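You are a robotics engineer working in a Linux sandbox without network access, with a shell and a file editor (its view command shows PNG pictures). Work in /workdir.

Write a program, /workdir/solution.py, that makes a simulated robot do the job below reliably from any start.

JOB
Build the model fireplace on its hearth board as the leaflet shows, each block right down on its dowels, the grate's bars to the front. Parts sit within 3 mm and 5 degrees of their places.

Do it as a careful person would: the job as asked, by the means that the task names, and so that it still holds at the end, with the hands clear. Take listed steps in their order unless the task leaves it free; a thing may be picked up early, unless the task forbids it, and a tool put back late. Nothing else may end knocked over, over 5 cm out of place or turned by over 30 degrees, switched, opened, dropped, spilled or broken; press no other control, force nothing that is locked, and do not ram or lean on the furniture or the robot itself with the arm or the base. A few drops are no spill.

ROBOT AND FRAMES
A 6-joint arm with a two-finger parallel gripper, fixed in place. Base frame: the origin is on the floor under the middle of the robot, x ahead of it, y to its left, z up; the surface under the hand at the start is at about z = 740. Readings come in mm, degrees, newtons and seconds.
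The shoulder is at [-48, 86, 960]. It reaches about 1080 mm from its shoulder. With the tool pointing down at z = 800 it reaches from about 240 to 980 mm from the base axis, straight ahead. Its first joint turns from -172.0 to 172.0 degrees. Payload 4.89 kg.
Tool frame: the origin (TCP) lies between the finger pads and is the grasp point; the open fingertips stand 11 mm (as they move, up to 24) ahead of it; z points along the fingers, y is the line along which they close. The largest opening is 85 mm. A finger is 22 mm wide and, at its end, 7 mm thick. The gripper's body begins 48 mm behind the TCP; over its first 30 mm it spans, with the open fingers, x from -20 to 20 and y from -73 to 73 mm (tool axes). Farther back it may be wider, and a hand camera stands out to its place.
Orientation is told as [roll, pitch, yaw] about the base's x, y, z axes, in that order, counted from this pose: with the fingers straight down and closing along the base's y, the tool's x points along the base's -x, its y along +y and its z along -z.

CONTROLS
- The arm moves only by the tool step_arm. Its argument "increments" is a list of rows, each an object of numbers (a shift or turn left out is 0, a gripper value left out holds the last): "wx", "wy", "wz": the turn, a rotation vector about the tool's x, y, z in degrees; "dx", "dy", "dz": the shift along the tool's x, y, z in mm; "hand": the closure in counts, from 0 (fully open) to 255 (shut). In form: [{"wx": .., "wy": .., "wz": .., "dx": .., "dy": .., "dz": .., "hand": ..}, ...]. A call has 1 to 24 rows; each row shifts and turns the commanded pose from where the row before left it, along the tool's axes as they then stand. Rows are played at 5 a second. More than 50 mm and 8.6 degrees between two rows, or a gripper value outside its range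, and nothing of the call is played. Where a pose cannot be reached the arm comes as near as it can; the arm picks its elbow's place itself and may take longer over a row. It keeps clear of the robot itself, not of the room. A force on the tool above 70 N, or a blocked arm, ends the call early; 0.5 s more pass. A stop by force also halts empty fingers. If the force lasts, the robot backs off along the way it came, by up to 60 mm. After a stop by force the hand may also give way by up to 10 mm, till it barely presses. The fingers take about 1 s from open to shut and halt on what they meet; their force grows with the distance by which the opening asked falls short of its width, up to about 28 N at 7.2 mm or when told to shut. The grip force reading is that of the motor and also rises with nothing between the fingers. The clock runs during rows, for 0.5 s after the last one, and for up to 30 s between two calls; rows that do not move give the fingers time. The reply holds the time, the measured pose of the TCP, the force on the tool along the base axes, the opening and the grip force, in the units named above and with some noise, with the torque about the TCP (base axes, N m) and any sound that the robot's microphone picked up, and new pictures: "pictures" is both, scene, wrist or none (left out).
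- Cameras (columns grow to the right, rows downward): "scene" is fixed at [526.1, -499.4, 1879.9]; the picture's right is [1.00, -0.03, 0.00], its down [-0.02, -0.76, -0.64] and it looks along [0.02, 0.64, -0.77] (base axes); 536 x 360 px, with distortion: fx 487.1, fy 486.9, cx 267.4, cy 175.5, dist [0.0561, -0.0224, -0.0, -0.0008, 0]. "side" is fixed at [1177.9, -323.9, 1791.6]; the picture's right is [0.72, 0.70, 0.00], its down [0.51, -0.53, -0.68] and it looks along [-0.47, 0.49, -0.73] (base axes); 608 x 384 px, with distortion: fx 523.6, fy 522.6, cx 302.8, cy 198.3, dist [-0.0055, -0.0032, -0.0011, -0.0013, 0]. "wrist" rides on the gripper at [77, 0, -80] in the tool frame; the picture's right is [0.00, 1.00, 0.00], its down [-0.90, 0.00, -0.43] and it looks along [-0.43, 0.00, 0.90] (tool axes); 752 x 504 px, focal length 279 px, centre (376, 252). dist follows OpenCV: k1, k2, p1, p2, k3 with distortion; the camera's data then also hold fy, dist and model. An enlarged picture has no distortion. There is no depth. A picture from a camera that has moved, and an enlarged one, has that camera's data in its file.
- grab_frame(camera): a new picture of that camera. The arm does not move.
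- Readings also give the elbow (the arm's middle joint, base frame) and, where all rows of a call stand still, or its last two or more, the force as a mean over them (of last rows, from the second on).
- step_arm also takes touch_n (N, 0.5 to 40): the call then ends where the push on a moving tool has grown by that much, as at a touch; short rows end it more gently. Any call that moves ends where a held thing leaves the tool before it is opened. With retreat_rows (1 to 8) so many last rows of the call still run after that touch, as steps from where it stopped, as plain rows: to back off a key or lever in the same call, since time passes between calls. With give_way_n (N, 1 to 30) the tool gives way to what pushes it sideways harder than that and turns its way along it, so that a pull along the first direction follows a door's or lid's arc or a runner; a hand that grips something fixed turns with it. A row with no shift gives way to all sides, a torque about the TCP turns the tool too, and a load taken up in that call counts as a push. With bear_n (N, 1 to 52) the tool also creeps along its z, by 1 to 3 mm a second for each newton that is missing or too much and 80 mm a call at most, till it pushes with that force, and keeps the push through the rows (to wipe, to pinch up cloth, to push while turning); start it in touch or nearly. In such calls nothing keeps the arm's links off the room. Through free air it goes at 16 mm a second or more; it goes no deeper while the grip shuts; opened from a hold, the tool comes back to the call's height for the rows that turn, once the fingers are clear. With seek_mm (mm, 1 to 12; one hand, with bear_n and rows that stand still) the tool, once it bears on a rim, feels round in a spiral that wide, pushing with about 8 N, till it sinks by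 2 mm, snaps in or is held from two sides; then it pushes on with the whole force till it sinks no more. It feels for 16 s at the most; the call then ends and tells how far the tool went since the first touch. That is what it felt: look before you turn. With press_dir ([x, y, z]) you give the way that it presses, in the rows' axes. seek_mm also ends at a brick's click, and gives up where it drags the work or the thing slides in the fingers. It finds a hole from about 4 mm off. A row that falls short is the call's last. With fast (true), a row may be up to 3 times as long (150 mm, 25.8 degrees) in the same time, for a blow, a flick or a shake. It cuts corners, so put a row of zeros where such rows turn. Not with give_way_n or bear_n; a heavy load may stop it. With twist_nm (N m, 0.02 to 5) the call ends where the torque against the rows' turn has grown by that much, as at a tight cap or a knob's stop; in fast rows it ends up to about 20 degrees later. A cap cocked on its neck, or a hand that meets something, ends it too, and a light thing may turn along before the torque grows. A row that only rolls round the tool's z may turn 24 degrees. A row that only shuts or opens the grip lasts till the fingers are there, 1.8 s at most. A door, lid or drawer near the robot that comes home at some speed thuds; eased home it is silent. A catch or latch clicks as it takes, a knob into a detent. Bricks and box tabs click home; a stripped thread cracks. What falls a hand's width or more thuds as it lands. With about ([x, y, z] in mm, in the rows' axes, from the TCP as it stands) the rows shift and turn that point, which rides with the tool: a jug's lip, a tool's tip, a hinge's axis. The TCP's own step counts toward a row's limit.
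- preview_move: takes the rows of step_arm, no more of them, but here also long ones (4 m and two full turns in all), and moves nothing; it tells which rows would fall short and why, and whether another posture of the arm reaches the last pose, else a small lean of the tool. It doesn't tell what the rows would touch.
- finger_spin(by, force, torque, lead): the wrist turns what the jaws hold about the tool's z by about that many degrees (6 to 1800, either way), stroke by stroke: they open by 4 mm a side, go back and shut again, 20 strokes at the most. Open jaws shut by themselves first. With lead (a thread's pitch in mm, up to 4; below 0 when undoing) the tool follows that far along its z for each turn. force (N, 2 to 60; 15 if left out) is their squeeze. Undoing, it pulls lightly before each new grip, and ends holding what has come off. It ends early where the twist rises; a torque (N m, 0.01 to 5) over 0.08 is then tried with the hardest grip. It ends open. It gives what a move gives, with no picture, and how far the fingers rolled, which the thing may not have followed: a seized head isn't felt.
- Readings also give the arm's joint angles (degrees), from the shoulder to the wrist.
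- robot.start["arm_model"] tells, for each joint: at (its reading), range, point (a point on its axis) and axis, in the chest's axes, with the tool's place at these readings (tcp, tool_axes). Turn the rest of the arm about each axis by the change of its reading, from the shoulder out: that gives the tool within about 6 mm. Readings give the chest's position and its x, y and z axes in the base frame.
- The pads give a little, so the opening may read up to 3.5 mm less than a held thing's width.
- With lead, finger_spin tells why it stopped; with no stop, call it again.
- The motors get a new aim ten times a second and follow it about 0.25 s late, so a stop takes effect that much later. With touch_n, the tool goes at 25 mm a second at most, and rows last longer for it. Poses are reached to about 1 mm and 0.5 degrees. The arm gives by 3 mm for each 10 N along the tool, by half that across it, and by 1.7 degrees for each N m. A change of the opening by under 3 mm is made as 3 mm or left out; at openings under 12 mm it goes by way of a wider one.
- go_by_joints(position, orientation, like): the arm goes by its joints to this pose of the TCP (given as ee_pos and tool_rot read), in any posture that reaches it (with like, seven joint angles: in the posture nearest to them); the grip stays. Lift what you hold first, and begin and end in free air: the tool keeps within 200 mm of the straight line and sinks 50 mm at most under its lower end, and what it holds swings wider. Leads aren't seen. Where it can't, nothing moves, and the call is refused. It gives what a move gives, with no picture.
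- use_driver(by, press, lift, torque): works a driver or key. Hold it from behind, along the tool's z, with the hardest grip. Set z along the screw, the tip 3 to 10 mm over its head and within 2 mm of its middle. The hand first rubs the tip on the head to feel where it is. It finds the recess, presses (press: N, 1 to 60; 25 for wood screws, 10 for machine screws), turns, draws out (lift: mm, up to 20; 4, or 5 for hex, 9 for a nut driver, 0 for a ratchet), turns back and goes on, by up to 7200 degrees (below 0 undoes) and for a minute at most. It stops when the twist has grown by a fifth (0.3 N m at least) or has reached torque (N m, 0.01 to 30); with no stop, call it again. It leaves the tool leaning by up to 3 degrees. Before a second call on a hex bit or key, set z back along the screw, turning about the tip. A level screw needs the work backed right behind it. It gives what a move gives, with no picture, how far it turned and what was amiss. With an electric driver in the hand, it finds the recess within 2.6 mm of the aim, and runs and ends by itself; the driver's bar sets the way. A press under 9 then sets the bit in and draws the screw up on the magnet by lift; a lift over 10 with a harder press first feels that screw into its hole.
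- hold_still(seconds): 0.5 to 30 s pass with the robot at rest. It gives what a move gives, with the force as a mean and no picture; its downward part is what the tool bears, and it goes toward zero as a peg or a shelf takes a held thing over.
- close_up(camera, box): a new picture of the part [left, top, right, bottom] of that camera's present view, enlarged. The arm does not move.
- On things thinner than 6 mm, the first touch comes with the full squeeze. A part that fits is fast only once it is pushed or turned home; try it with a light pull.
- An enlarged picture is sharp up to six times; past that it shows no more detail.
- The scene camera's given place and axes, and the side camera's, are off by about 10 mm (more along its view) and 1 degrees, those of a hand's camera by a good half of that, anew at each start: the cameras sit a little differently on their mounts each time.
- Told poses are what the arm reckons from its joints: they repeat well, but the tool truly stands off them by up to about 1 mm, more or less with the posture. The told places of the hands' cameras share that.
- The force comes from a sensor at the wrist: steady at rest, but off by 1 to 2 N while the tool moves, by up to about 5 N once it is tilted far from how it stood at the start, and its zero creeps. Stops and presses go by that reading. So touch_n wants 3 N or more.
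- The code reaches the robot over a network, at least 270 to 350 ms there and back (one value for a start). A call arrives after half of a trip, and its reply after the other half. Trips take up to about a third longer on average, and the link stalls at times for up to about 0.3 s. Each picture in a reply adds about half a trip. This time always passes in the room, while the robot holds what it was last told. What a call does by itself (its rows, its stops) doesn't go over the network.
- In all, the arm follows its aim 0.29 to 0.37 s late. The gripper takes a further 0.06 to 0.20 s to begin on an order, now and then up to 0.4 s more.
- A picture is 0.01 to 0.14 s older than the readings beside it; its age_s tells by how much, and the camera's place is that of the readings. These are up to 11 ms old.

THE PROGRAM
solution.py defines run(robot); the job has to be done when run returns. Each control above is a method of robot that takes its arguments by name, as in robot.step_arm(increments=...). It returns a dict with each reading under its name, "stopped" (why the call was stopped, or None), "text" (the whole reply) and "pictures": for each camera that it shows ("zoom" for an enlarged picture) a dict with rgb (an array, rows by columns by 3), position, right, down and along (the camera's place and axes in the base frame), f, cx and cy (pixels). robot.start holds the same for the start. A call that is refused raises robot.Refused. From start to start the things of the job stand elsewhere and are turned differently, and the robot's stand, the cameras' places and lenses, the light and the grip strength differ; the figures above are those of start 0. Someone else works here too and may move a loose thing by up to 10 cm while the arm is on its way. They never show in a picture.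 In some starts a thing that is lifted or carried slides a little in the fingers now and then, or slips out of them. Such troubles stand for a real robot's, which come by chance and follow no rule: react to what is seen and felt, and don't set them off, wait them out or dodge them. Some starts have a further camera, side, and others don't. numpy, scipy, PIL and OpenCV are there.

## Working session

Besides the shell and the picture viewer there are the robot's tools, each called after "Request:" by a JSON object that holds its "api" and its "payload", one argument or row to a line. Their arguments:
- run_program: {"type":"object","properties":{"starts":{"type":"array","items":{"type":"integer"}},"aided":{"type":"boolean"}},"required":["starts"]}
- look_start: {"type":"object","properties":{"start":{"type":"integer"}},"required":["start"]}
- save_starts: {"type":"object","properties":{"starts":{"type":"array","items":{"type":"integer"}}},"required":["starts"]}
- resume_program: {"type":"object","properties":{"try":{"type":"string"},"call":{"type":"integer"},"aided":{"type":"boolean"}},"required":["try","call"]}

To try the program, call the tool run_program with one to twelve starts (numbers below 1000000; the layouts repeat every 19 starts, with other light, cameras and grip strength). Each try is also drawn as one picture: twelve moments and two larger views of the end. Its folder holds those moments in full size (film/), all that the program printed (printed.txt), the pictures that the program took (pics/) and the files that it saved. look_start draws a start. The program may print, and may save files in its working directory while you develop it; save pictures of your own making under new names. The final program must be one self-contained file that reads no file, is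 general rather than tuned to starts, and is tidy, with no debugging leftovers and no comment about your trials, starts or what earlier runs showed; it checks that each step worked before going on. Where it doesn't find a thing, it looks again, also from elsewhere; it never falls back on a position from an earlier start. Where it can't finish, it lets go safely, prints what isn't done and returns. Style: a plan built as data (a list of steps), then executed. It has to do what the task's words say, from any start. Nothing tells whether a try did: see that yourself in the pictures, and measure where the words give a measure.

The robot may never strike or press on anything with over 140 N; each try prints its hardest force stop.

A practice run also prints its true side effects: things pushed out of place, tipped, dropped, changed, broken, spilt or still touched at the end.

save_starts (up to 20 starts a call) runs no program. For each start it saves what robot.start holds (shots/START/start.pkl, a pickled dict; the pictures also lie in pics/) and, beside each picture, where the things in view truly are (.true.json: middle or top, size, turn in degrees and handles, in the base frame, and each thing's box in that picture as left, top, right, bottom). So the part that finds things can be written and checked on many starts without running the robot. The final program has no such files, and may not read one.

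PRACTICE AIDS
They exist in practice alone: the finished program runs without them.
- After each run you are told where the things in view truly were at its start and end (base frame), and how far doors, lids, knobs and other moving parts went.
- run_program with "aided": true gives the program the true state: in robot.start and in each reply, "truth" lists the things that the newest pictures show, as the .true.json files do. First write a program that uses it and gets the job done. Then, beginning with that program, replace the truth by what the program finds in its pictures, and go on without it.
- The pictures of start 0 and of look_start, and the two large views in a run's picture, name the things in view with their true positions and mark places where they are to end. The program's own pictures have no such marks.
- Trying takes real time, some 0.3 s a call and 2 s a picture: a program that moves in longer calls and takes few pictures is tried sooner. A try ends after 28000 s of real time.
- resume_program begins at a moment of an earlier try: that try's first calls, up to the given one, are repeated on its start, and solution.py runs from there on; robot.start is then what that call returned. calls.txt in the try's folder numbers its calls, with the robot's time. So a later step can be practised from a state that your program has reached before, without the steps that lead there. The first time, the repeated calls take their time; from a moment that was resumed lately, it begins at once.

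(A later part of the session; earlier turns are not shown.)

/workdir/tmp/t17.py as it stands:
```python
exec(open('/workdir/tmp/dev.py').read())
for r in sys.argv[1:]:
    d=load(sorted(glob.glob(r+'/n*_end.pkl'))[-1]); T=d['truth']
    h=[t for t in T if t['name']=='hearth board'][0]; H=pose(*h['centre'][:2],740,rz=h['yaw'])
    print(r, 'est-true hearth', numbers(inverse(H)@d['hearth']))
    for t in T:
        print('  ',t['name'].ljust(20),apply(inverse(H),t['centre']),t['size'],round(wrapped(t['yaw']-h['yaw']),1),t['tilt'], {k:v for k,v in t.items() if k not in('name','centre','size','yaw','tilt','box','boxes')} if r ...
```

Request:
{"api": "run_program", "payload": {
  "starts": [52,38,39,40,42,43,44,46],
  "aided": true
}}

```text
start 52: the program ran to its end; ended at 1521 s after 671 calls; force stops 0; side effects: none; picture: runs/026_start52/film.png
truly, at the start (base frame, mm): hearth board middle [668.0, 230.0, 762.0], turned -69.0 degrees; log rack middle [487.0, 430.0, 751.0], turned 127.0 degrees; brick pier middle [382.0, 410.0, 782.0], turned -9.0 degrees; log rack middle [510.0, 170.0, 751.0], turned -163.0 degrees; brick pier middle [856.0, -77.0, 782.0], turned 101.0 degrees; fire grate middle [412.0, 310.0, 750.0], turned -179.0 degrees; chimney breast middle [756.0, 3.0, 779.0], turned -162.0 degrees; brick wall panel middle [541.0, 484.0, 779.0], turned -71.0 degrees; brick lintel middle [1020.0, 121.0, 751.0], turned 56.0 degrees; wide chimney block middle [628.0, 536.0, 771.0], turned 118.0 degrees; slim chimney block middle [905.0, -18.0, 772.0], turned 21.0 degrees; chimney coping middle [275.0, 478.0, 749.0], turned 4.0 degrees; chimney pot middle [911.0, -172.0, 751.0], turned -103.0 degrees; door lever middle [12.0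, 467.0, 1021.0], turned to -0.0 degrees (shut 0.0, open 40.0); glue bottle middle [467.0, 750.0, 827.0], turned -35.0 degrees
truly, at the end (base frame, mm): hearth board middle [668.0, 231.0, 762.0], turned -69.0 degrees; log rack middle [699.0, 192.0, 788.0], turned -69.0 degrees; brick pier middle [716.0, 168.0, 819.0], turned -69.0 degrees; log rack middle [665.0, 281.0, 788.0], turned -69.0 degrees; brick pier middle [662.0, 310.0, 819.0], turned 111.0 degrees; fire grate middle [686.0, 237.0, 787.0], turned -69.0 degrees; chimney breast middle [676.0, 234.0, 816.0], turned -69.0 degrees; brick wall panel middle [707.0, 246.0, 816.0], turned -69.0 degrees; brick lintel middle [688.0, 239.0, 866.0], turned 111.0 degrees; wide chimney block middle [689.0, 239.0, 901.0], turned 111.0 degrees; slim chimney block middle [689.0, 239.0, 957.0], turned -69.0 degrees; chimney coping middle [689.0, 240.0, 991.0], turned -69.0 degrees; chimney pot middle [689.0, 240.0, 1005.0], turned -111.0 degrees; leaflet middle [837.0, 351.0, 885.0], turned -43.0 degrees
truly, parts that move: door lever turns from 0 (shut) to 40 (open) degrees: -0 at the start, -0 to -0 on the way, -0 at the end
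c81 something has been moved
c279 something has been moved
c433 the lintel is not to be seen in its place
c532 the slim chimney block is no longer where it was
The fireplace is built.
calls 671 t 1520.2 real 1277

start 38: the program ran to its end; ended at 1076 s after 507 calls; force stops 0; side effects: none; picture: runs/026_start38/film.png
truly, at the start (base frame, mm): hearth board middle [591.0, 389.0, 762.0], turned -44.0 degrees; log rack middle [330.0, 663.0, 751.0], turned 171.0 degrees; brick pier middle [273.0, 636.0, 782.0], turned 40.0 degrees; log rack middle [420.0, 360.0, 751.0], turned -128.0 degrees; brick pier middle [862.0, 94.0, 782.0], turned 170.0 degrees; fire grate middle [247.0, 515.0, 750.0], turned -63.0 degrees; chimney breast middle [763.0, 281.0, 779.0], turned 107.0 degrees; brick wall panel middle [440.0, 720.0, 779.0], turned -37.0 degrees; brick lintel middle [921.0, 257.0, 751.0], turned 1.0 degrees; wide chimney block middle [371.0, 580.0, 771.0], turned 170.0 degrees; slim chimney block middle [739.0, 173.0, 772.0], turned -69.0 degrees; chimney coping middle [465.0, 534.0, 749.0], turned -44.0 degrees; chimney pot middle [539.0, 199.0, 751.0], turned 52.0 degrees; door lever middle [-130.0, 609.0, 1021.0], turned to -0.0 degrees (shut 0.0, open 40.0)
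truly, at the end (base frame, mm): hearth board middle [593.0, 387.0, 762.0], turned -45.0 degrees; log rack middle [637.0, 365.0, 788.0], turned -44.0 degrees; brick pier middle [663.0, 350.0, 819.0], turned -45.0 degrees; log rack middle [569.0, 432.0, 788.0], turned -45.0 degrees; brick pier middle [554.0, 457.0, 819.0], turned 135.0 degrees; fire grate middle [606.0, 401.0, 787.0], turned -44.0 degrees; chimney breast middle [598.0, 393.0, 816.0], turned -44.0 degrees; brick wall panel middle [622.0, 417.0, 816.0], turned -44.0 degrees; brick lintel middle [608.0, 403.0, 866.0], turned -44.0 degrees; wide chimney block middle [609.0, 404.0, 901.0], turned 135.0 degrees; slim chimney block middle [609.0, 404.0, 957.0], turned -44.0 degrees; chimney coping middle [609.0, 404.0, 991.0], turned -44.0 degrees; chimney pot middle [608.0, 403.0, 1005.0], turned 54.0 degrees; leaflet middle [682.0, 543.0, 885.0], turned -47.0 degrees
truly, parts that move: door lever turns from 0 (shut) to 40 (open) degrees: -0 at the start, -0 to -0 on the way, -0 at the end
c57 stopped in row 9: the held thing left the tool; the commanded 
c362 the wide chimney block is no longer where it was
The fireplace is built.
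calls 507 t 1075.7 real 939

start 39: the program ran to its end; ended at 987 s after 471 calls; force stops 0; side effects: none; picture: runs/026_start39/film.png
truly, at the start (base frame, mm): hearth board middle [628.0, 223.0, 762.0], turned -42.0 degrees; log rack middle [467.0, 344.0, 751.0], turned -130.0 degrees; brick pier middle [488.0, 128.0, 782.0], turned 67.0 degrees; log rack middle [570.0, 121.0, 751.0], turned -163.0 degrees; brick pier middle [689.0, 18.0, 782.0], turned 170.0 degrees; fire grate middle [465.0, 410.0, 750.0], turned -65.0 degrees; chimney breast middle [741.0, -41.0, 779.0], turned 165.0 degrees; brick wall panel middle [584.0, 527.0, 779.0], turned -42.0 degrees; brick lintel middle [965.0, 26.0, 751.0], turned -17.0 degrees; wide chimney block middle [409.0, 276.0, 771.0], turned -169.0 degrees; slim chimney block middle [876.0, -46.0, 772.0], turned -89.0 degrees; chimney coping middle [398.0, 382.0, 749.0], turned -118.0 degrees; chimney pot middle [663.0, -102.0, 751.0], turned 36.0 degrees; leaflet middle [785.0, 313.0, 885.0], turned -45.0 degrees
truly, at the end (base frame, mm): hearth board middle [628.0, 223.0, 762.0], turned -42.0 degrees; log rack middle [603.0, 267.0, 788.0], turned -42.0 degrees; brick pier middle [700.0, 189.0, 819.0], turned 138.0 degrees; log rack middle [672.0, 203.0, 788.0], turned -42.0 degrees; brick pier middle [586.0, 291.0, 819.0], turned 139.0 degrees; fire grate middle [641.0, 238.0, 787.0], turned -42.0 degrees; chimney breast middle [634.0, 229.0, 816.0], turned -42.0 degrees; brick wall panel middle [656.0, 255.0, 816.0], turned -42.0 degrees; brick lintel middle [643.0, 239.0, 866.0], turned -42.0 degrees; wide chimney block middle [643.0, 239.0, 901.0], turned 138.0 degrees;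 slim chimney block middle [643.0, 239.0, 957.0], turned -42.0 degrees; chimney coping middle [643.0, 240.0, 991.0], turned -42.0 degrees; chimney pot middle [643.0, 239.0, 1005.0], turned 51.0 degrees; leaflet middle [785.0, 313.0, 885.0], turned -45.0 degrees
truly, parts that move: door lever turns from 0 (shut) to 40 (open) degrees: -0 at the start, -0 to -0 on the way, -0 at the end
c309 something has been moved
c361 something has been moved
The fireplace is built.
calls 471 t 986.0 real 813

start 40: the program ran to its end; ended at 1134 s after 548 calls; force stops 0; side effects: none; picture: runs/026_start40/film.png
truly, at the start (base frame, mm): hearth board middle [590.0, 239.0, 762.0], turned -44.0 degrees; log rack middle [558.0, 101.0, 751.0], turned -21.0 degrees; brick pier middle [385.0, 256.0, 782.0], turned -54.0 degrees; log rack middle [674.0, -92.0, 751.0], turned -131.0 degrees; brick pier middle [808.0, -203.0, 782.0], turned 59.0 degrees; fire grate middle [300.0, 360.0, 750.0], turned -50.0 degrees; chimney breast middle [704.0, -8.0, 779.0], turned -122.0 degrees; brick wall panel middle [463.0, 546.0, 779.0], turned -46.0 degrees; brick lintel middle [940.0, 70.0, 751.0], turned -169.0 degrees; wide chimney block middle [364.0, 490.0, 771.0], turned 125.0 degrees; slim chimney block middle [800.0, 9.0, 772.0], turned 21.0 degrees; chimney coping middle [224.0, 412.0, 749.0], turned 133.0 degrees; chimney pot middle [752.0, -111.0, 751.0], turned 114.0 degrees; leaflet middle [737.0, 357.0, 885.0], turned -47.0 degrees
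truly, at the end (base frame, mm): hearth board middle [590.0, 239.0, 762.0], turned -44.0 degrees; log rack middle [566.0, 282.0, 788.0], turned -43.0 degrees; brick pier middle [551.0, 308.0, 819.0], turned -43.0 degrees; log rack middle [634.0, 218.0, 788.0], turned -43.0 degrees; brick pier middle [660.0, 202.0, 819.0], turned 136.0 degrees; fire grate middle [603.0, 253.0, 787.0], turned -44.0 degrees; chimney breast middle [595.0, 245.0, 816.0], turned -44.0 degrees; brick wall panel middle [619.0, 269.0, 816.0], turned -44.0 degrees; brick lintel middle [605.0, 255.0, 866.0], turned 136.0 degrees; wide chimney block middle [605.0, 255.0, 901.0], turned 136.0 degrees; slim chimney block middle [605.0, 255.0, 957.0], turned -44.0 degrees; chimney coping middle [605.0, 255.0, 991.0], turned 136.0 degrees; chimney pot middle [605.0, 255.0, 1005.0], turned 103.0 degrees; leaflet middle [737.0, 357.0, 885.0], turned -47.0 degrees
truly, parts that move: door lever turns from 0 (shut) to 40 (open) degrees: -0 at the start, -0 to -0 on the way, -0 at the end
c89 the log rack is not in the fingers
c282 stopped in row 6: the force on the tool changed by as much as 
The fireplace is built.
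calls 548 t 1132.9 real 975

start 42: the program ran to its end; ended at 911 s after 464 calls; force stops 0; side effects: none; picture: runs/026_start42/film.png
truly, at the start (base frame, mm): hearth board middle [564.0, 302.0, 762.0], turned -55.0 degrees; log rack middle [509.0, 117.0, 751.0], turned -132.0 degrees; brick pier middle [274.0, 417.0, 782.0], turned 27.0 degrees; log rack middle [556.0, 59.0, 751.0], turned 128.0 degrees; brick pier middle [797.0, -10.0, 782.0], turned 143.0 degrees; fire grate middle [320.0, 461.0, 750.0], turned -110.0 degrees; chimney breast middle [393.0, 266.0, 779.0], turned -177.0 degrees; brick wall panel middle [436.0, 620.0, 779.0], turned -21.0 degrees; brick lintel middle [814.0, 142.0, 751.0], turned -44.0 degrees; wide chimney block middle [389.0, 512.0, 771.0], turned 172.0 degrees; slim chimney block middle [744.0, 88.0, 772.0], turned -107.0 degrees; chimney coping middle [328.0, 370.0, 749.0], turned 53.0 degrees; chimney pot middle [873.0, 220.0, 751.0], turned 102.0 degrees; leaflet middle [714.0, 452.0, 885.0], turned -43.0 degrees
truly, at the end (base frame, mm): hearth board middle [564.0, 302.0, 762.0], turned -55.0 degrees; log rack middle [550.0, 350.0, 788.0], turned -55.0 degrees; brick pier middle [626.0, 252.0, 819.0], turned -56.0 degrees; log rack middle [604.0, 272.0, 788.0], turned -55.0 degrees; brick pier middle [540.0, 378.0, 819.0], turned 125.0 degrees; fire grate middle [580.0, 314.0, 787.0], turned -55.0 degrees; chimney breast middle [571.0, 307.0, 816.0], turned -55.0 degrees; brick wall panel middle [599.0, 326.0, 816.0], turned -55.0 degrees; brick lintel middle [583.0, 315.0, 866.0], turned -55.0 degrees; wide chimney block middle [584.0, 315.0, 901.0], turned 125.0 degrees; slim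 chimney block middle [584.0, 315.0, 957.0], turned -56.0 degrees; chimney coping middle [584.0, 315.0, 991.0], turned 124.0 degrees; chimney pot middle [583.0, 315.0, 1005.0], turned 88.0 degrees; leaflet middle [714.0, 452.0, 885.0], turned -43.0 degrees
truly, parts that move: door lever turns from 0 (shut) to 40 (open) degrees: -0 at the start, -0 to -0 on the way, -0 at the end
c181 something has been moved
c315 something has been moved
The fireplace is built.
calls 464 t 910.2 real 765

start 43: the program ran to its end; ended at 1049 s after 510 calls; force stops 0; side effects: none; picture: runs/026_start43/film.png
truly, at the start (base frame, mm): hearth board middle [580.0, 247.0, 762.0], turned -54.0 degrees; log rack middle [297.0, 565.0, 751.0], turned 7.0 degrees; brick pier middle [454.0, 167.0, 782.0], turned 144.0 degrees; log rack middle [542.0, 89.0, 751.0], turned -121.0 degrees; brick pier middle [666.0, 60.0, 782.0], turned 3.0 degrees; fire grate middle [357.0, 304.0, 750.0], turned -54.0 degrees; chimney breast middle [860.0, -68.0, 779.0], turned 66.0 degrees; brick wall panel middle [426.0, 577.0, 779.0], turned -30.0 degrees; brick lintel middle [926.0, 137.0, 751.0], turned -34.0 degrees; wide chimney block middle [380.0, 478.0, 771.0], turned 135.0 degrees; slim chimney block middle [727.0, -31.0, 772.0], turned -1.0 degrees; chimney coping middle [274.0, 460.0, 749.0], turned -153.0 degrees; chimney pot middle [787.0, -113.0, 751.0], turned 70.0 degrees
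truly, at the end (base frame, mm): hearth board middle [580.0, 247.0, 762.0], turned -54.0 degrees; log rack middle [564.0, 294.0, 788.0], turned -54.0 degrees; brick pier middle [553.0, 321.0, 819.0], turned 127.0 degrees; log rack middle [620.0, 218.0, 788.0], turned -53.0 degrees; brick pier middle [644.0, 199.0, 819.0], turned -54.0 degrees; fire grate middle [595.0, 259.0, 787.0], turned -54.0 degrees; chimney breast middle [587.0, 252.0, 816.0], turned -54.0 degrees; brick wall panel middle [614.0, 272.0, 816.0], turned -53.0 degrees; brick lintel middle [598.0, 260.0, 866.0], turned -54.0 degrees; wide chimney block middle [599.0, 260.0, 901.0], turned 127.0 degrees; slim chimney block middle [599.0, 260.0, 957.0], turned -53.0 degrees; chimney coping middle [598.0, 260.0, 991.0], turned 127.0 degrees; chimney pot middle [598.0, 260.0, 1005.0], turned 60.0 degrees; leaflet middle [682.0, 404.0, 885.0], turned -44.0 degrees
truly, parts that move: door lever turns from 0 (shut) to 40 (open) degrees: -0 at the start, -0 to -0 on the way, -0 at the end
c78 something has been moved
c273 something has been moved
c295 the lintel is no longer where it was
c427 something has been moved
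The fireplace is built.
calls 510 t 1048.4 real 863

start 44: the program ran to its end; ended at 908 s after 436 calls; force stops 0; side effects: none; picture: runs/026_start44/film.png
truly, at the start (base frame, mm): hearth board middle [520.0, 302.0, 762.0], turned -43.0 degrees; log rack middle [401.0, 512.0, 751.0], turned 67.0 degrees; brick pier middle [286.0, 326.0, 782.0], turned -105.0 degrees; log rack middle [390.0, 244.0, 751.0], turned 150.0 degrees; brick pier middle [472.0, 144.0, 782.0], turned -39.0 degrees; fire grate middle [347.0, 381.0, 750.0], turned -84.0 degrees; chimney breast middle [661.0, 132.0, 779.0], turned -47.0 degrees; brick wall panel middle [430.0, 640.0, 779.0], turned -73.0 degrees; brick lintel middle [743.0, -102.0, 751.0], turned -86.0 degrees; wide chimney block middle [305.0, 463.0, 771.0], turned 67.0 degrees; slim chimney block middle [836.0, 7.0, 772.0], turned -139.0 degrees; chimney coping middle [178.0, 455.0, 749.0], turned 6.0 degrees; chimney pot middle [533.0, 47.0, 751.0], turned 59.0 degrees
truly, at the end (base frame, mm): hearth board middle [520.0, 302.0, 762.0], turned -43.0 degrees; brick pier middle [591.0, 266.0, 819.0], turned -43.0 degrees; log rack middle [565.0, 281.0, 788.0], turned -43.0 degrees; brick pier middle [480.0, 371.0, 819.0], turned -43.0 degrees; chimney breast middle [526.0, 308.0, 816.0], turned -43.0 degrees; brick wall panel middle [549.0, 333.0, 816.0], turned -43.0 degrees; brick lintel middle [536.0, 319.0, 866.0], turned -43.0 degrees; wide chimney block middle [536.0, 319.0, 901.0], turned 137.0 degrees; slim chimney block middle [536.0, 319.0, 957.0], turned 136.0 degrees; chimney coping middle [536.0, 319.0, 991.0], turned -44.0 degrees; chimney pot middle [536.0, 319.0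, 1005.0], turned 49.0 degrees; leaflet middle [706.0, 375.0, 885.0], turned -43.0 degrees
truly, parts that move: door lever turns from 0 (shut) to 40 (open) degrees: -0 at the start, -0 to -0 on the way, -0 at the end
c165 something has been moved
c299 something has been moved
The fireplace is built.
calls 436 t 907.4 real 768

start 46: the program ran to its end; ended at 943 s after 482 calls; force stops 0; side effects: none; picture: runs/026_start46/film.png
truly, at the start (base frame, mm): hearth board middle [648.0, 234.0, 762.0], turned -63.0 degrees; log rack middle [300.0, 530.0, 751.0], turned 123.0 degrees; brick pier middle [482.0, 187.0, 782.0], turned 59.0 degrees; log rack middle [964.0, -79.0, 751.0], turned 102.0 degrees; brick pier middle [758.0, -82.0, 782.0], turned -24.0 degrees; fire grate middle [375.0, 464.0, 750.0], turned -94.0 degrees; chimney breast middle [819.0, 85.0, 779.0], turned 47.0 degrees; brick wall panel middle [510.0, 540.0, 779.0], turned -63.0 degrees; brick lintel middle [953.0, 110.0, 751.0], turned -29.0 degrees; wide chimney block middle [491.0, 402.0, 771.0], turned -133.0 degrees; slim chimney block middle [846.0, 0.0, 772.0], turned 37.0 degrees; chimney coping middle [286.0, 417.0, 749.0], turned -88.0 degrees; chimney pot middle [889.0, -57.0, 751.0], turned -94.0 degrees; leaflet middle [770.0, 388.0, 885.0], turned -45.0 degrees
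truly, at the end (base frame, mm): hearth board middle [648.0, 234.0, 762.0], turned -63.0 degrees; log rack middle [684.0, 199.0, 788.0], turned -63.0 degrees; brick pier middle [703.0, 176.0, 819.0], turned 117.0 degrees; log rack middle [641.0, 284.0, 788.0], turned -63.0 degrees; brick pier middle [634.0, 312.0, 819.0], turned -63.0 degrees; fire grate middle [667.0, 242.0, 787.0], turned -63.0 degrees; chimney breast middle [656.0, 238.0, 816.0], turned -63.0 degrees; brick wall panel middle [686.0, 253.0, 816.0], turned -63.0 degrees; brick lintel middle [669.0, 243.0, 866.0], turned -63.0 degrees; wide chimney block middle [669.0, 243.0, 901.0], turned -63.0 degrees; slim chimney block middle [669.0, 243.0, 957.0], turned 117.0 degrees; chimney coping middle [669.0, 243.0, 991.0], turned -63.0 degrees; chimney pot middle [669.0, 243.0, 1005.0], turned -83.0 degrees; leaflet middle [770.0, 388.0, 885.0], turned -45.0 degrees
truly, parts that move: door lever turns from 0 (shut) to 40 (open) degrees: -0 at the start, -0 to -0 on the way, -0 at the end
c179 something has been moved
The fireplace is built.
calls 482 t 942.4 real 868
```

```bash
cd /workdir && python3 tmp/sum.py runs/026_start* | cut -c1-330; python3 tmp/t17.py runs/026_start* | cut -c1-260
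```

```text
== runs/026_start38
 S#1:0/7.0 cal 0.8 8.0 S#3:11/7.1 fallen chimney coping#4 0.88 [8.5, 0.1, -0.0, 10.0] S#5:12/7.0
c45 grate !stop c57: stopped in row 9: LEFT; the commanded pose is now the measured one [-334. -1 TROUBLE stopped in row 9: the held thing left the  S#12:11/6.5 fallen fire grate#13 0.96 [9.3, 0.0, -0.2, 10.0] S#14:12/6.5
c83 grate held#20 0.47 (-0.2 2.0 -0.4)  [0.2 -0.3 -0.9] y 0 t 0: stand 0.1
c104 left log rac LOOK#26 [90.0]: stand 0.2
c124 right log ra...: stand -0.1
c148 chimney brea: p3:3.3 p12:0.0 PRESS20 [0.2, 0.0]
c180 left pier: p3:3.0 p12:0.2 PRESS20 [0.0, 0.3]
c212 right pier: p3:2.9 p12:-0.0 PRESS20 [0.2, 0.1]
c245 wall panel LOOK#88 [75.0]...... p3:73.6@0.0,1.6 p4:12.7@0.0,1.6 held#102 0.73 (-4.2 0.9 0.8)  [4.1 0.1 -1.1] y 0 t 0..: p3:6.5@0.0,0.2 p12:5.7@0.0,0.2 p20:-0.9@0.0,0.2 PRESS20 [0.3, 0.4]
c296 lintel: p3:7.2 p12:7.2: p3:7.3@0.0,1.3 p12:7.3@0.0,1.3...... p3:7.2@-0.0,-1.3 p12:7.2@-0.0,-1.3: p3:7.2@-1.1,0.7 p12:7.2@-1.1,0.7: p3:2.9@1.1,-0.7 p12:0.3@1.1,-0.7 PLACED#144 0.87 [2.9, -0.3, 0.1, 20.0] PRESS20 [0.3, 0.3]
c357 wide chimney PRE#148 0.08 TROUBLE the wide chimney block is no longer where  S#150:4/6.7
c380 wide chimney.: p3:5.4 p12:0.1 PRESS20 [0.5]
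c408 slim chimney.: p3:5.5 p12:2.1 p25:0.1 PRESS20 [0.3]
c439 coping held#185 0.54 (0.0 3.3 -0.3)  [0.3 -0.4 -1.6] y -0 t 0.....: p3:2.6 p12:0.2 held#195 0.54 (-0.0 3.2 -0.3)  [0.9 -0.6 0.1] y -0 t 0 PRESS20 [0.3, 0.4]
c476 chimney pot held#203 0.39 (0.4 -0.6 -0.5)  [-0.5 0.1 0.9] y 9 t 0.: p3:2.5 p12:0.8 PLACED#210 0.89 [-0.0, -0.9, 33.0, 20.0] PRESS20 [0.3] end#212 0.0 []
== runs/026_start39
 S#1:0/7.1 cal 0.78 7.6 S#3:12/6.2
c36 grate...: stand -0.1
c59 left log rac..: stand 0.1
c82 right log ra HEARTH#35 0.64 [-1.1, -0.1]...... stand 0.0
c108 chimney brea HEARTH#50 0.75 [1.4, -0.4]: p3:3.3 p12:0.2 PRESS20 [-0.1, 0.0]
c139 left pier...: p3:2.5 p12:0.2 PRESS20 [-0.1, -0.1]
c173 right pier...... p3:3.0 p12:0.2 PRESS20 [0.1, 0.0]
c211 wall panel...... p3:76.8@0.0,1.6.....: p3:73.6@-0.5,1.6 p4:13.3@-0.5,1.6...: p3:5.8@0.0,0.2 p12:0.2@0.0,0.2 held#121 0.39 (0.0 0.0 0.0)  [-0.8 0.1 -0.2] y -0 t 0 PRESS20 [-0.1, 0.1]
c269 lintel...... p3:3.0 p12:-0.1 PRESS20 [-0.1, 0.1]
c307 wide chimney LOOK#143 [1086.0] TROUBLE something has been moved S#145:4/6.1
c326 wide chimney...: p3:5.9 p12:3.4 p25:0.1 PRESS20 [0.0]
c359 slim chimney LOOK#164 [1468.0] TROUBLE something has been moved S#166:3/6.6
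c377 slim chimney LOOK#168 [379.0, 57.0, 57.0]...: p3:6.0 p12:0.5 PRESS20 [0.2]
c407 coping: p3:2.7 p12:0.1 PRESS20 [0.2, -0.1]
c441 chimney pot. p3:3.3 p12:0.5 held#206 0.38 (0.0 0.0 0.0)  [-0.2 0.1 0.5] y 3 t 0 PRESS20 [0.1] end#209 0.0 []
== runs/026_start40
 S#1:0/6.5 cal 0.81 7.8 S#3:12/7.1
c36 grate.: stand 0.2
c57 left log rac..... stand 0.3
c81 right log ra TROUBLE the log rack is not in the fingers S#34:9/6.8 fallen log rack#35 0.81 [7.9, 0.1, -0.0, 10.0] S#36:10/6.8
c116 right log ra.: stand 0.5
c137 chimney brea...: p3:3.6 p12:0.3 PRESS20 [0.0, 0.1]
c172 left pier...... p3:2.5 p12:0.0 PRESS20 [0.0, -0.1]
c209 right pier..: p3:3.6 p12:0.5 PRESS20 [0.0, -0.1]
c242 wall panel...... p3:73.4@0.0,1.6 p4:13.2@0.0,1.6...... p3:2.8@0.0,0.2 p12:0.0@0.0,0.2 held#121 0.64 (11.1 -13.6 -13.0)  [-4.0 0.4 3.2] y -0 t 0 TROUBLE stopped in row 6: the force on the tool ch.: stand -0.1 S#127:5/6.3 fallen wall panel#128 0.79 [6.7, 0.0, 0.0, 10.0] fallen wall panel#129 0.2 [1.8, 9.9, -1.6, 0.3] S#130:6/
c321 wall panel LOOK#132 [418.0]: p3:77.6@0.0,1.6: p3:77.6@-0.5,1.6...... p3:74.2@0.5,1.6 p4:12.7@0.5,1.6: p3:3.1@0.0,0.2 p12:0.0@0.0,0.2 PRESS20 [0.2, -0.2]
c376 lintel...... p3:2.6 p12:0.5 PRESS20 [0.1, 0.4]
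c413 wide chimney: p3:5.9 p12:0.5 PRESS20 [0.0]
c440 slim chimney...... p3:5.8 p12:2.4 p25:0.4 PRESS20 [0.2]
c475 coping...... p3:3.1 p12:0.4 PRESS20 [0.0, -0.1]
c517 chimney pot: p3:3.4 p12:-0.1 PLACED#238 0.91 [0.2, -0.5, 4.7, 20.0] PRESS20 [0.0] end#240 0.0 []
== runs/026_start42
 S#1:0/7.4 cal 0.81 7.4 S#3:12/7.0
c36 grate...... stand 0.2
c62 left log rac...... stand -0.0
c88 right log ra: stand -0.7
c108 chimney brea...... p3:2.9 p12:0.1 PRESS20 [-0.5, -0.2]
c146 left pier: p3:3.3 p12:0.1 PRESS20 [-0.2, -0.2]
c179 right pier LOOK#76 [113.0] TROUBLE something has been moved S#78:7/6.7
c198 right pier LOOK#80 [147.0]: p3:3.1 p12:-0.0 PRESS20 [-0.3, -0.2]
c229 wall panel...... p3:73.9@0.0,1.6 p4:12.6@0.0,1.6: p3:2.8@0.0,0.2 p12:-0.1@0.0,0.2 PRESS20 [-0.2, -0.1]
c276 lintel...... p3:3.4 p12:0.4 PRESS20 [-0.3, -0.1]
c313 wide chimney LOOK#133 [769.0] TROUBLE something has been moved S#135:4/7.0
c332 wide chimney LOOK#137 [877.0]...... p3:5.8 p12:3.4 p25:0.5 PRESS20 [-0.1]
c367 slim chimney..: p3:5.4 p12:1.1 PRESS20 [-0.1]
c397 coping..: p3:3.1 p12:0.3 PRESS20 [-0.5, -0.2]
c433 chimney pot: p3:3.3 p12:0.1 held#195 0.36 (0.0 0.0 0.0)  [0.0 0.5 0.3] y -67 t 0 PLACED#196 0.89 [0.6, 0.0, 17.9, 20.0] PRESS20 [-0.0] end#198 0.0 []
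== runs/026_start43
 S#1:0/5.2 cal 0.78 6.6 S#3:12/6.0
c36 grate: stand 0.2
c56 left log rac LOOK#15 [58.0, 44.0]: stand 0.3
c76 right log ra LOOK#25 [220.0] TROUBLE something has been moved S#27:10/5.9
c96 right log ra LOOK#29 [218.0]..: stand 0.1
c118 chimney brea...... p3:3.7 p12:0.5 PRESS20 [-0.3, -0.5]
c156 left pier. p3:2.8 p12:0.0 PRESS20 [-0.4, -0.5]
c188 right pier: p3:3.7 p12:0.2 PRESS20 [-0.6, -0.3]
c220 wall panel LOOK#85 [44.0]...... p3:73.3@0.0,1.6 p4:13.5@0.0,1.6...... p3:2.2@0.0,0.2 p12:0.1@0.0,0.2 held#108 0.72 (0.2 1.5 4.0)  [-1.7 0.1 1.2] y 0 t 0 PRESS20 [-0.4, -0.4]
c271 lintel LOOK#112 [172.0] TROUBLE something has been moved S#114:5/6.1
c290 lintel LOOK#116 [171.0] PRE#117 0.0 TROUBLE the lintel is no longer where it was S#119:5/6.3
c313 lintel (shift)...... stand 0.4
c336 lintel: p3:2.6 p12:0.6 PRESS20 [-0.3, -0.3]
c367 wide chimney: p3:5.6 p12:0.7 PRESS20 [-0.2]
c394 slim chimney..: p3:5.9 p12:0.4 PRESS20 [-0.2]
c424 coping LOOK#175 [185.0] TROUBLE something has been moved S#177:2/6.1
c443 coping LOOK#179 [198.0] held#183 0.55 (0.0 6.1 0.3)  [0.1 -0.5 -1.0] y -0 t 0..: p3:3.8 p12:0.2 held#190 0.58 (-0.0 6.3 0.2)  [0.0 -0.7 -0.4] y -0 t 0 PRESS20 [-0.2, -0.1]
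c479 chimney pot: p3:2.8 p12:0.4 PLACED#204 0.88 [0.2, 0.2, -16.2, 20.0] PRESS20 [-0.2] end#206 0.0 []
== runs/026_start44
 S#1:0/6.5 cal 0.75 6.7 S#3:12/6.9
c36 grate...: stand 0.2
c59 left log rac: stand 0.1
c79 right log ra: stand 0.2
c100 chimney brea: p3:2.6 p12:0.3 PRESS20 [0.2, 0.3]
c132 left pier: p3:3.3 p12:0.1 PRESS20 [0.1, -0.1]
c163 right pier LOOK#64 [192.0] TROUBLE something has been moved S#66:7/5.6
c181 right pier LOOK#68 [191.0].: p3:2.8 p12:-0.1 PRESS20 [0.1, 0.1]
c213 wall panel...... p3:76.7@0.0,1.6..: p3:72.9@-0.5,1.6 p4:13.1@-0.5,1.6..: p3:4.1@0.0,0.2 p12:-0.0@0.0,0.2 PRESS20 [0.3, 0.3]
c266 lintel: p3:3.3 p12:-0.0 PRESS20 [0.0, 0.2]
c297 wide chimney LOOK#124 [245.0] TROUBLE something has been moved S#126:4/5.5
c315 wide chimney: p3:5.2 p12:0.1 PRESS20 [0.3]
c342 slim chimney: p3:5.4 p12:0.4 PRESS20 [0.3]
c369 coping...... p3:2.8 p12:0.4 PRESS20 [0.3, 0.3]
c408 chimney pot held#176 0.35 (0.0 0.0 0.0)  [0.4 0.5 0.3] y -29 t 0: p3:3.3 p12:0.2 held#181 0.32 (0.0 0.0 0.0)  [-0.2 -0.1 0.1] y -28 t 0 PLACED#182 0.9 [0.4, -0.4, 2.3, 20.0] PRESS20 [0.3] end#184 0.0 []
== runs/026_start46
 S#1:0/7.4 cal 0.82 8.0 S#3:12/6.5
c36 grate...... stand 0.4
c62 left log rac: stand 0.3
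c80 right log ra...... stand 0.3
c106 chimney brea: p3:3.1 p12:0.3 PRESS20 [-0.1, -0.3]
c139 left pier...... p3:2.7 p12:0.2 PRESS20 [-0.0, -0.2]
c177 right pier LOOK#75 [606.0] TROUBLE something has been moved S#77:7/6.7
c195 right pier LOOK#79 [233.0]...... p3:3.5 p12:0.4 PRESS20 [-0.1, -0.2]
c234 wall panel.: p3:73.7@0.0,1.6 p4:13.5@0.0,1.6.: p3:2.5@0.0,0.2 p12:0.1@0.0,0.2 PRESS20 [-0.0, -0.1]
c275 lintel: p3:3.0 p12:0.4 PRESS20 [-0.0, -0.0]
c307 wide chimney.: p3:5.7 p12:4.2 p25:0.7 PRESS20 [0.1]
c337 slim chimney....: p3:5.7 p12:4.2 p25:0.5 PRESS20 [-0.1]
c370 coping...... p3:2.9 p12:0.4 PRESS20 [0.2, 0.2]
c409 chimney pot...... p3:7.3 p12:7.3...... p3:7.2@0.0,1.3 p12:7.2@0.0,1.3: p3:7.3@-0.0,-1.3 p12:7.2@-0.0,-1.3...... p3:7.0@-1.1,0.7 p12:7.0@-1.1,0.7.: p3:3.0@1.1,-0.7 p12:0.1@1.1,-0.7 PLACED#222 0.89 [0.3, -1.1, -26.8, 20.0] PRESS20 [0.3] end#224 0.0 []
== runs/026_start52
 S#1:0/8.7 cal 0.72 7.0 S#3:11/6.1 fallen chimney pot#4 0.14 [2.6, 9.9, -1.1, -0.4] fallen chimney pot#5 0.78 [7.4, -0.1, 0.0, 10.0] S#6:12/6.1
c52 grate.....: stand 0.4
c78 left log rac LOOK#23 [148.0] TROUBLE something has been moved S#25:9/5.5 fallen log rack#26 0.08 [0.0, 0.5, 1.8, 9.8] fallen chimney pot#27 0.0 [0.0, 2.9, 8.4, 4.6] fallen chimney pot#28 0.0 [0.0, -5.6, 2.6, 7.9] fallen chimney pot#29 0.54 [0.0, -5.2, -5.9, 6.1] fallen chimney pot#30 0.83 [8.4, -0.0, 0.1, 10.0] S#31:11/5.5
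c132 left log rac LOOK#33 [73.0]: stand -0.8
c152 right log ra. stand 0.2
c172 chimney brea: p3:3.7 p12:0.6 PRESS20 [-0.3, -0.3]
c204 left pier..: p3:2.6 p12:-0.1 PRESS20 [-0.3, -0.2]
c238 right pier...... p3:3.1 p12:0.0 PRESS20 [-0.3, -0.2]
c277 wall panel LOOK#99 [174.0] TROUBLE something has been moved S#101:4/5.6 fallen lintel#102 0.25 [0.7, 0.0, 9.9, -1.3] fallen chimney pot#103 0.18 [0.0, -0.7, 4.4, 8.9] fallen lintel#104 0.68 [6.6, -0.0, -0.0, 10.0] fallen chimney pot#105 0.15 [1.4, -8.2, 2.7, 5.1] fallen chimney pot#106 0.82 [8.3, -0.0, -0.0, 10.0] S#107:6/5
c311 wall panel LOOK#109 [222.0] held#113 0.69 (-7.2 6.6 3.4)  [4.2 0.5 -3.6] y 0 t 0: p3:77.9@0.0,1.6: p3:77.0@-0.5,1.6 held#120 0.82 (0.4 -0.1 1.7)  [-1.7 0.4 1.5] y 0 t 0....: p3:77.2@0.5,1.6.: p3:77.4@-1.0,1.6..: p3:77.2@1.0,1.6 held#136 0.79 (-0.0 0.4 1.8)  [-1.2 0.3 1.2] y 0 t 0...... p3:73.5@-1.5,1.6 p4:12.9@-1.5,1.6.....
c406 lintel HEARTH#171 0.73 [-0.5, 1.2]...... p3:7.1 p12:4.1 p25:3.7 held#181 0.8 (0.1 0.4 -2.2)  [0.8 -0.2 -0.2] y 0 t 2 PLACED#182 0.24 [-0.6, 0.4, -0.2, 20.0] TROUBLE the lintel is not to be seen in its place S#184:4/5.9 fallen lintel#185 0.76 [2.6, 0.5, -0.0, 10.0] S#186:5/5.9
c458 lintel LOOK#188 [542.0]: p3:2.5 p12:-0.2 PRESS20 [-0.3, -0.3]
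c492 wide chimney...... p3:5.4 p12:3.0 p25:0.2 PRESS20 [-0.4]
c527 slim chimney PRE#221 0.0 TROUBLE the slim chimney block is no longer where  S#223:2/5.9 fallen chimney pot#224 0.14 [0.0, -2.2, 8.9, 3.9] fallen chimney pot#225 0.8 [7.7, 0.0, 0.0, 10.0] S#226:3/5.9
c565 slim chimney...... p3:5.3 p12:4.1 p25:0.1 PRESS20 [-0.1]
c600 coping...... p3:3.1 p12:0.3 PRESS20 [-0.1, -0.3]
c640 chimney pot: p3:2.8 p12:-0.1 PLACED#275 0.88 [0.7, 0.6, 28.0, 20.0] PRESS20 [-0.2] end#277 0.0 []
runs/026_start38 est-true hearth [-0.83  0.18 -0.33  0.    0.    0.47]Traceback (most recent call last):
  File "/workdir/tmp/t17.py", line 7, in <module>
    print('  ',t['name'].ljust(20),apply(inverse(H),t['centre']),t['size'],round(wrapped(t['yaw']-h['yaw']),1),t['tilt'], {k:v for k,v in t.items() if k not in('name','centre','size','yaw','tilt','box','boxes')} if r==sys.argv[1] else '')
                                                                 ~^^^^^^^^
KeyError: 'size'
```

```bash
cd /workdir && cat src/40_vision.py
```

```text
# ---------------------------------------------------------------- pictures

def log_colour(rgb, blur=0.8):
    logs = np.log(cv2.GaussianBlur(rgb.astype(np.float32), (0, 0), blur) + 8)
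    yellow = logs[..., 1] - logs[..., 2]
    return np.dstack([yellow, logs[..., 0] - logs[..., 1] - 0.42 * yellow, logs[..., 1]])


def shades(colour):
    """Colours in units that mix in a straight line across a blurred edge."""
    yellow, red, light = np.moveaxis(np.asarray(colour, np.float32), -1, 0)
    r, g, b = np.exp(light + red + 0.42 * yellow), np.exp(light), np.exp(light - yellow)
    return np.stack([(g - b) / 0.1, (r - g - 0.42 * (g - b)) / 0.08, g / 0.25], -1)


def disc(size):
    return cv2.getStructuringElement(cv2.MORPH_ELLIPSE, (size, size))


@dataclass
class Camera:
    """What is learnt about the wrist camera: its mount's error, its lens and the table's colour."""

    mount: np.ndarray = field(default_factory=lambda: np.eye(4))
    zoom: float = 0.9985
    wood: np.ndarray = None

    def learn_wood(self, pictures):
        colours = np.vstack([log_colour(p["rgb"])[::4, ::4].reshape(-1, 3) for p in pictures])
        wood = (colours[:, 0] > 0.22) & (np.abs(colours[:, 1]) < 0.13) & (colours[:, 2] > 4.3)
        if wood.mean() < 0.02:
            raise Trouble("the table is not in sight")
        self.wood = np.median(colours[wood], axis=0)


class View:
    """A wrist picture, with the hand as it stood."""

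    def __init__(self, camera, picture, hand=None):
        self.camera = camera
        self.hand = hand
        self.focal = picture["f"]
        self.centre = np.array([picture["cx"], picture["cy"]]) - 0.5
        self.shape = np.array(picture["rgb"].shape[1::-1])
        left, _, right = np.linalg.svd(np.stack([picture[k] for k in ("right", "down", "along")], 1))
        self.told = pose(*picture["position"])
        self.told[:3, :3] = left @ right
        self.colour = (log_colour(picture["rgb"]) - camera.wood).astype(np.float32)
        self.shades = shades(self.colour)

    @property
    def pose(self):
        return self.told @ self.camera.mount

    def pixels(self, points):
        seen = apply(inverse(self.pose), points)
        return seen[..., :2] / np.maximum(seen[..., 2:], 1.0) * self.focal * self.camera.zoom + self.centre

    def rays(self, pixels):
        flat = (pixels - self.centre) / (self.focal * self.camera.zoom)
        return unit(np.c_[flat, np.ones(len(flat))]) @ self.pose[:3, :3].T

    def shows(self, pixels, border=0):
        return ((pixels >= border) & (pixels <= self.shape - 1 - border)).all(-1)

    def scale(self, point):
        """Pixels to a mm at a point."""
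        return self.focal / max(apply(inverse(self.pose), point)[2], 1.0)

    @staticmethod
    def sample(image, pixels, outside=0):
        grid = pixels.reshape(len(pixels), -1, 2).astype(np.float32)
        found = cv2.remap(image, grid, None, cv2.INTER_LINEAR, borderValue=(outside,) * 4)
        return found.reshape(pixels.shape[:-1] + image.shape[2:])

    def bare_table(self):
        """The pixels that show the table top."""
        yellow, red, light = cv2.split(self.colour)
        wood = (np.abs(yellow) < 0.12) & (np.abs(red) < 0.06) & (light > -0.7)
        if wood.mean() > 0.1:
            yellow, red, light = (c - np.median(c[wood]) for c in (yellow, red, light))
        size = 2 * int(self.focal / 65) + 1
        groove = cv2.morphologyEx(light, cv2.MORPH_BLACKHAT, disc(size))
        glare = 0.45 * np.maximum(light, 0)
        other = (yellow < -0.12 - glare) | (yellow > 0.4) | (red > 0.13) | (light < -0.95) | (groove > 0.14)
        return 1 - cv2.morphologyEx(other.astype(np.uint8), cv2.MORPH_CLOSE, disc(size))

    def silhouette(self, things):
        mask = np.zeros(self.shape[::-1], np.uint8)
        back = inverse(self.pose)
        for thing in things:
            for solid in thing.kind.solids:
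                points = apply(back @ thing.pose, solid.points)
                near, far = points[points[:, 2] < 20], points[points[:, 2] >= 20]
                if len(far):
                    share = (20 - near[:, None, 2:]) / (far[:, 2:] - near[:, None, 2:])
                    cut = (near[:, None] + share * (far - near[:, None])).reshape(-1, 3)
                    pixels = self.pixels(apply(self.pose, np.vstack([far, cut])))
                    cv2.fillConvexPoly(mask, cv2.convexHull(pixels.round().astype(np.int32)), 1)
        return mask

    def unexplained(self, things):
        """The pixels that show neither the bare table, which comes first, nor any of the things."""
        table, *others = things
        size = 2 * int(self.focal / 130) + 1
        known = cv2.dilate(self.silhouette(others + ([self.hand] if self.hand else [])), disc(size))
        return cv2.erode(self.silhouette([table]), disc(3 * size)) & (1 - known) & (1 - self.bare_table)

    def cast(self, pixels, things):
        """The solid that each pixel shows (None for the background), and how far off it is."""
        rays = self.rays(pixels)
        nearest = np.full(len(rays), np.inf)
        solids = np.full(len(rays), None)
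        low, high = pixels.min(0), pixels.max(0)
        for thing in things + ([self.hand] if self.hand else []):
            outline = self.pixels(thing.points)
            if (outline.max(0) < low).any() or (outline.min(0) > high).any():
                continue
            back = inverse(thing.pose)
            origin, turned_rays = apply(back, self.pose[:3, 3]), rays @ back[:3, :3].T
            for solid in thing.kind.solids:
                depth = solid.hit(origin, turned_rays)
                solids[depth < nearest] = solid
                nearest = np.minimum(nearest, depth)
        return solids, nearest

    def edges(self, blur):
        """For each pixel how clear an edge it lies on, and that edge's direction at twice its angle."""
        smooth = cv2.GaussianBlur(self.colour * np.float32([2, 2, 1]), (0, 0), blur)
        across, down = (cv2.Sobel(smooth, -1, dx, 1 - dx, scale=blur / 8) for dx in (1, 0))
        both = np.dstack([(across ** 2 - down ** 2).sum(2), 2 * (across * down).sum(2)])
        strength = np.sqrt(np.linalg.norm(both, axis=2, keepdims=True))
        return both / (strength + 1e-6) / (strength + 0.05)

    def lines(self):
        return self.edges(self.focal / 280)


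def finishes(solids):
    return np.array([s.finish if s else "stone" for s in solids])


def shades_of(solids):
    return shades([FINISH[name] for name in finishes(solids)])


@dataclass
class Outline:
    """Points on a part's visible edges, and where the picture shows those edges."""

    view: View
    points: np.ndarray
    normals: np.ndarray
    contrast: np.ndarray
    hollow: np.ndarray
    marks: np.ndarray = None
    found: np.ndarray = None

    @classmethod
    def of(cls, view, thing, others):
        points, normals, owners = [], [], []
        spacing = np.clip(max(thing.kind.size) * view.scale(thing.middle) / 6, 3, 7)
        for solid in thing.kind.solids:
            pixels = view.pixels(apply(thing.pose, solid.points))
            ring = cv2.convexHull(pixels.astype(np.float32), returnPoints=False)[:, 0]
            sides = pixels[np.roll(ring, -1)] - pixels[ring]
            counts = np.linalg.norm(sides, axis=1) / (1.5 if solid.finish == "hole" else spacing)
            due = np.cumsum(np.minimum(counts, 24)).round().astype(int)
            for a, b, along, count in zip(ring, np.roll(ring, -1), sides, np.diff(due, prepend=0)):
                share = (np.arange(count)[:, None] + 0.5) / max(count, 1)
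                points += list(solid.points[a] + share * (solid.points[b] - solid.points[a]))
                normals += [unit(np.array([along[1], -along[0]]))] * count
                owners += [solid] * count
        points, normals = np.reshape(points, (-1, 3)), np.reshape(normals, (-1, 2))
        pixels = view.pixels(apply(thing.pose, points))
        keep = view.shows(pixels, 3)
        if not keep.any():
            return cls(view, points[keep], normals[keep], points[keep], keep[keep])
        beside = np.vstack([pixels - 0.8 * normals, pixels + 1.5 * normals])
        inner, outer = np.split(view.cast(beside, [thing] + others)[0], 2)
        contrast = shades_of(outer) - shades_of(inner)
        keep &= (inner == np.array(owners)) & (finishes(outer) != "hand")
        keep &= np.linalg.norm(contrast, axis=1) > 1.2
        return cls(view, points[keep], normals[keep], contrast[keep], finishes(inner)[keep] == "hole")

    def search(self, at, reach):
        """Look along each normal for the change of colour that is due there; a hole may be light or dark."""
        pixels = self.view.pixels(apply(at, self.points))
        steps = np.arange(-np.ceil(reach) - 1, np.ceil(reach) + 1.5)
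        tangents = self.normals[:, ::-1] * [1, -1]
        grid = (pixels[:, None, None] + steps[:, None, None] * self.normals[:, None, None]
                + np.array([-1.0, 0.0, 1.0])[:, None] * tangents[:, None, None])
        colour = View.sample(self.view.shades, grid, np.nan).mean(2)
        profile = np.einsum("nsc,nc->ns", colour, unit(self.contrast))
        rise = np.nan_to_num(profile[:, 2:] - profile[:, :-2])
        rise /= np.linalg.norm(self.contrast, axis=1, keepdims=True)
        rise[self.hollow] = 2 * np.abs(rise[self.hollow])
        best = np.argmax(rise * np.exp(-0.7 * (steps[1:-1] / reach) ** 2), axis=1)
        best = np.clip(best, 1, rise.shape[1] - 2)
        before, peak, after = (rise[np.arange(len(best)), best + k] for k in (-1, 0, 1))
        bend = np.minimum(before - 2 * peak + after, -1e-6)
        offset = steps[best + 1] + np.clip(0.5 * (before - after) / bend, -1, 1)
        self.marks = pixels + offset[:, None] * self.normals
        self.found = (peak > 0.12) & (peak >= before) & (peak >= after)

    def misfit(self, at):
        """How far the found edges lie from the part's edges, in pixels."""
        error = ((self.view.pixels(apply(at, self.points)) - self.marks) * self.normals).sum(1)
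        return error[self.found]


def outlines(views, thing, others, reach):
    """The thing's outline in each view that shows it, sought within reach (mm)."""
    seen = [Outline.of(view, thing, others) for view in views]
    seen = [o for o in seen if len(o.points) >= 6]
    for outline in seen:
        outline.search(thing.pose, max(reach * outline.view.scale(thing.middle), 2.5))
    return seen


def support(seen, thing, tolerance):
    """The share of the due edges that the pictures show within tolerance (mm); holes count double."""
    near = due = 0
    for outline in seen:
        weights = 1 + outline.hollow
        limit = max(1.2, tolerance * outline.view.scale(thing.middle))
        near += weights[outline.found] @ (np.abs(outline.misfit(thing.pose)) < limit)
        due += weights.sum()
    return near / max(due, 12)


def solve(errors, spread, softness):
    """Robust Gauss-Newton for a few numbers, each held near zero by its spread."""
    values = np.zeros(len(spread))
    for _ in range(5):
        now = errors(values)
        slope = np.stack([(errors(values + step) - now) / 1e-3 for step in 1e-3 * np.eye(len(spread))], 1)
        weight = 1 / (softness ** 2 + now ** 2)
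        hold = 1 / np.square(spread)
        values -= np.linalg.solve((slope.T * weight) @ slope + np.diag(hold),
                                  (slope.T * weight) @ now + hold * values)
    return values


LEVEL = (10, 10, 0, 0, 0, 15)
ANYHOW = (3, 3, 3, 3, 3, 3)


def fit(views, thing, others, reaches=(6, 3, 1.5, 0.8), freedom=LEVEL):
    """The thing moved onto its edges in the views, and how well they bear it out.

    freedom tells how far it may shift along and turn about the base's axes.
    """
    free = np.flatnonzero(freedom)
    pivot = pose(*thing.middle)
    held = inverse(pivot) @ thing.pose
    total = np.zeros(6)

    def placed(change):
        values = total.copy()
        values[free] += change
        return pivot @ pose(*values) @ held

    for reach in reaches:
        seen = outlines(views, thing, others, reach)
        if sum(o.found.sum() for o in seen) < 8:
            return thing, 0.0
        softness = max(0.5, reach * np.mean([o.view.scale(thing.middle) for o in seen]) / 4)
        total[free] += solve(lambda change: np.concatenate([o.misfit(placed(change)) for o in seen]),
                             np.array(freedom, float)[free], softness)
        thing = Thing(thing.kind, placed(0.0))
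    reach = max(reaches[-1], 1.5)
    return thing, support(outlines(views, thing, others, reach), thing, 0.6 * reach)


def calibrate(camera, views, hearth, others, rise):
    """Fit the camera's mount and the hearth's pose, its height within rise, to several views."""
    seen = []
    for reach in (16, 10, 6, 3, 1.5, 1, 0.8):
        seen = outlines(views, hearth, others, reach)
        if len(seen) < 3:
            return hearth, 0.0
        mount, zoom, at = camera.mount, camera.zoom, hearth.pose

        def errors(change):
            camera.mount, camera.zoom = mount @ pose(*change[:6]), zoom + change[6] / 100
            hearth.pose = at @ pose(*change[7:10], rz=change[10])
            return np.concatenate([o.misfit(hearth.pose) for o in seen])

        errors(solve(errors, [5, 5, 8, 0.6, 0.6, 0.6, 0.02, 10, 10, rise, 3],
                     max(0.5, reach / 2)))
    return hearth, support(seen, hearth, 0.5)


PALM = np.cos(np.radians(63))


class Imprint:
    """The edges that a part shows as it is gripped; by them it is followed in the fingers."""

    def __init__(self, view, part):
        edges = view.edges(1.5)
        strength = np.linalg.norm(edges, axis=2)
        fingers = Thing(Kind("fingers", (0, 0, 0), view.hand.kind.solids[:6]), view.hand.pose)
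        inside = cv2.dilate(view.silhouette([part]), disc(9)) > cv2.dilate(view.silhouette([fingers]), disc(5))
        peaks = inside & (strength >= cv2.dilate(strength, disc(5))) & (strength > 0.25)
        pixels = np.argwhere(peaks)[np.argsort(-strength[peaks])[:600], ::-1].astype(float)
        pixels = pixels[view.rays(pixels) @ view.hand.pose[:3, 2] > PALM]
        if len(pixels) < 30:
            raise Trouble(f"the {part.kind.name} can't be seen in the fingers")
        inward = unit(view.pixels(part.middle) - pixels)
        depth = np.full(len(pixels), np.inf)
        for step in range(0, 12, 2):
            depth = np.where(np.isinf(depth), view.cast(pixels + step * inward, [part])[1], depth)
        pixels, depth = pixels[np.isfinite(depth)], depth[np.isfinite(depth)]
        self.points = apply(inverse(view.hand.pose), view.pose[:3, 3] + view.rays(pixels) * depth[:, None])
        self.edges = View.sample(edges, pixels)
        self.rig = inverse(view.pose) @ view.hand.pose
        middle = self.points.mean(0)
        sight = middle - inverse(self.rig)[:3, 3]
        self.frame = pose(*middle, ry=np.degrees(np.arctan2(sight[0], sight[2])))

    def slides(self, values):
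        """Shifts across and along the line of sight and turns between the pads, as poses of the tool."""
        turns = {angle: pose(ry=angle) for angle in np.unique(values[:, 2])}
        poses = np.array([turns[angle] for angle in values[:, 2]])
        poses[:, [0, 2], 3] = values[:, :2]
        return self.frame @ poses @ inverse(self.frame)

    def likeness(self, view, edges, values, stride=1):
        """How well a view shows the imprint after each slide; the grip's own picture would give 1."""
        poses = view.pose @ self.rig @ self.slides(values)
        points = self.points[::stride] @ poses[:, :3, :3].transpose(0, 2, 1) + poses[:, None, :3, 3]
        found = View.sample(edges, view.pixels(points))
        return (found * self.edges[::stride]).sum((1, 2)) / np.square(self.edges[::stride]).sum()

    def slide(self, view):
        """How the part has moved along the pads, in the tool's frame, and how sure that is."""
        sharp = view.edges(1.5)
        grid = np.array(list(itertools.product(np.arange(-8, 12, 0.5), np.arange(-9, 16, 1.5), range(-14, 15))))
        rough = self.likeness(view, cv2.GaussianBlur(sharp, (0, 0), 2.5), grid, 1 + len(self.points) // 200)
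        best = np.vstack([np.zeros(3), grid[np.argsort(-rough)[:12]]])
        around = np.array(list(itertools.product((0, -1, 1), (0, -3, 3), (0, -2, 2))))
        for step in (0.2, 0.2, 0.2, 0.1, 0.1, 0.1, 0.05, 0.05, 0.025, 0.025):
            tried = best[:, None] + step * around
            scores = self.likeness(view, sharp, tried.reshape(-1, 3)).reshape(len(best), -1)
            best = tried[np.arange(len(best)), scores.argmax(1)]
        still = self.likeness(view, sharp, np.zeros((1, 3)))[0]
        slide = self.slides(best)[scores.max(1).argmax()] if scores.max() > 1.08 * still else np.eye(4)
        return slide, scores.max()
```

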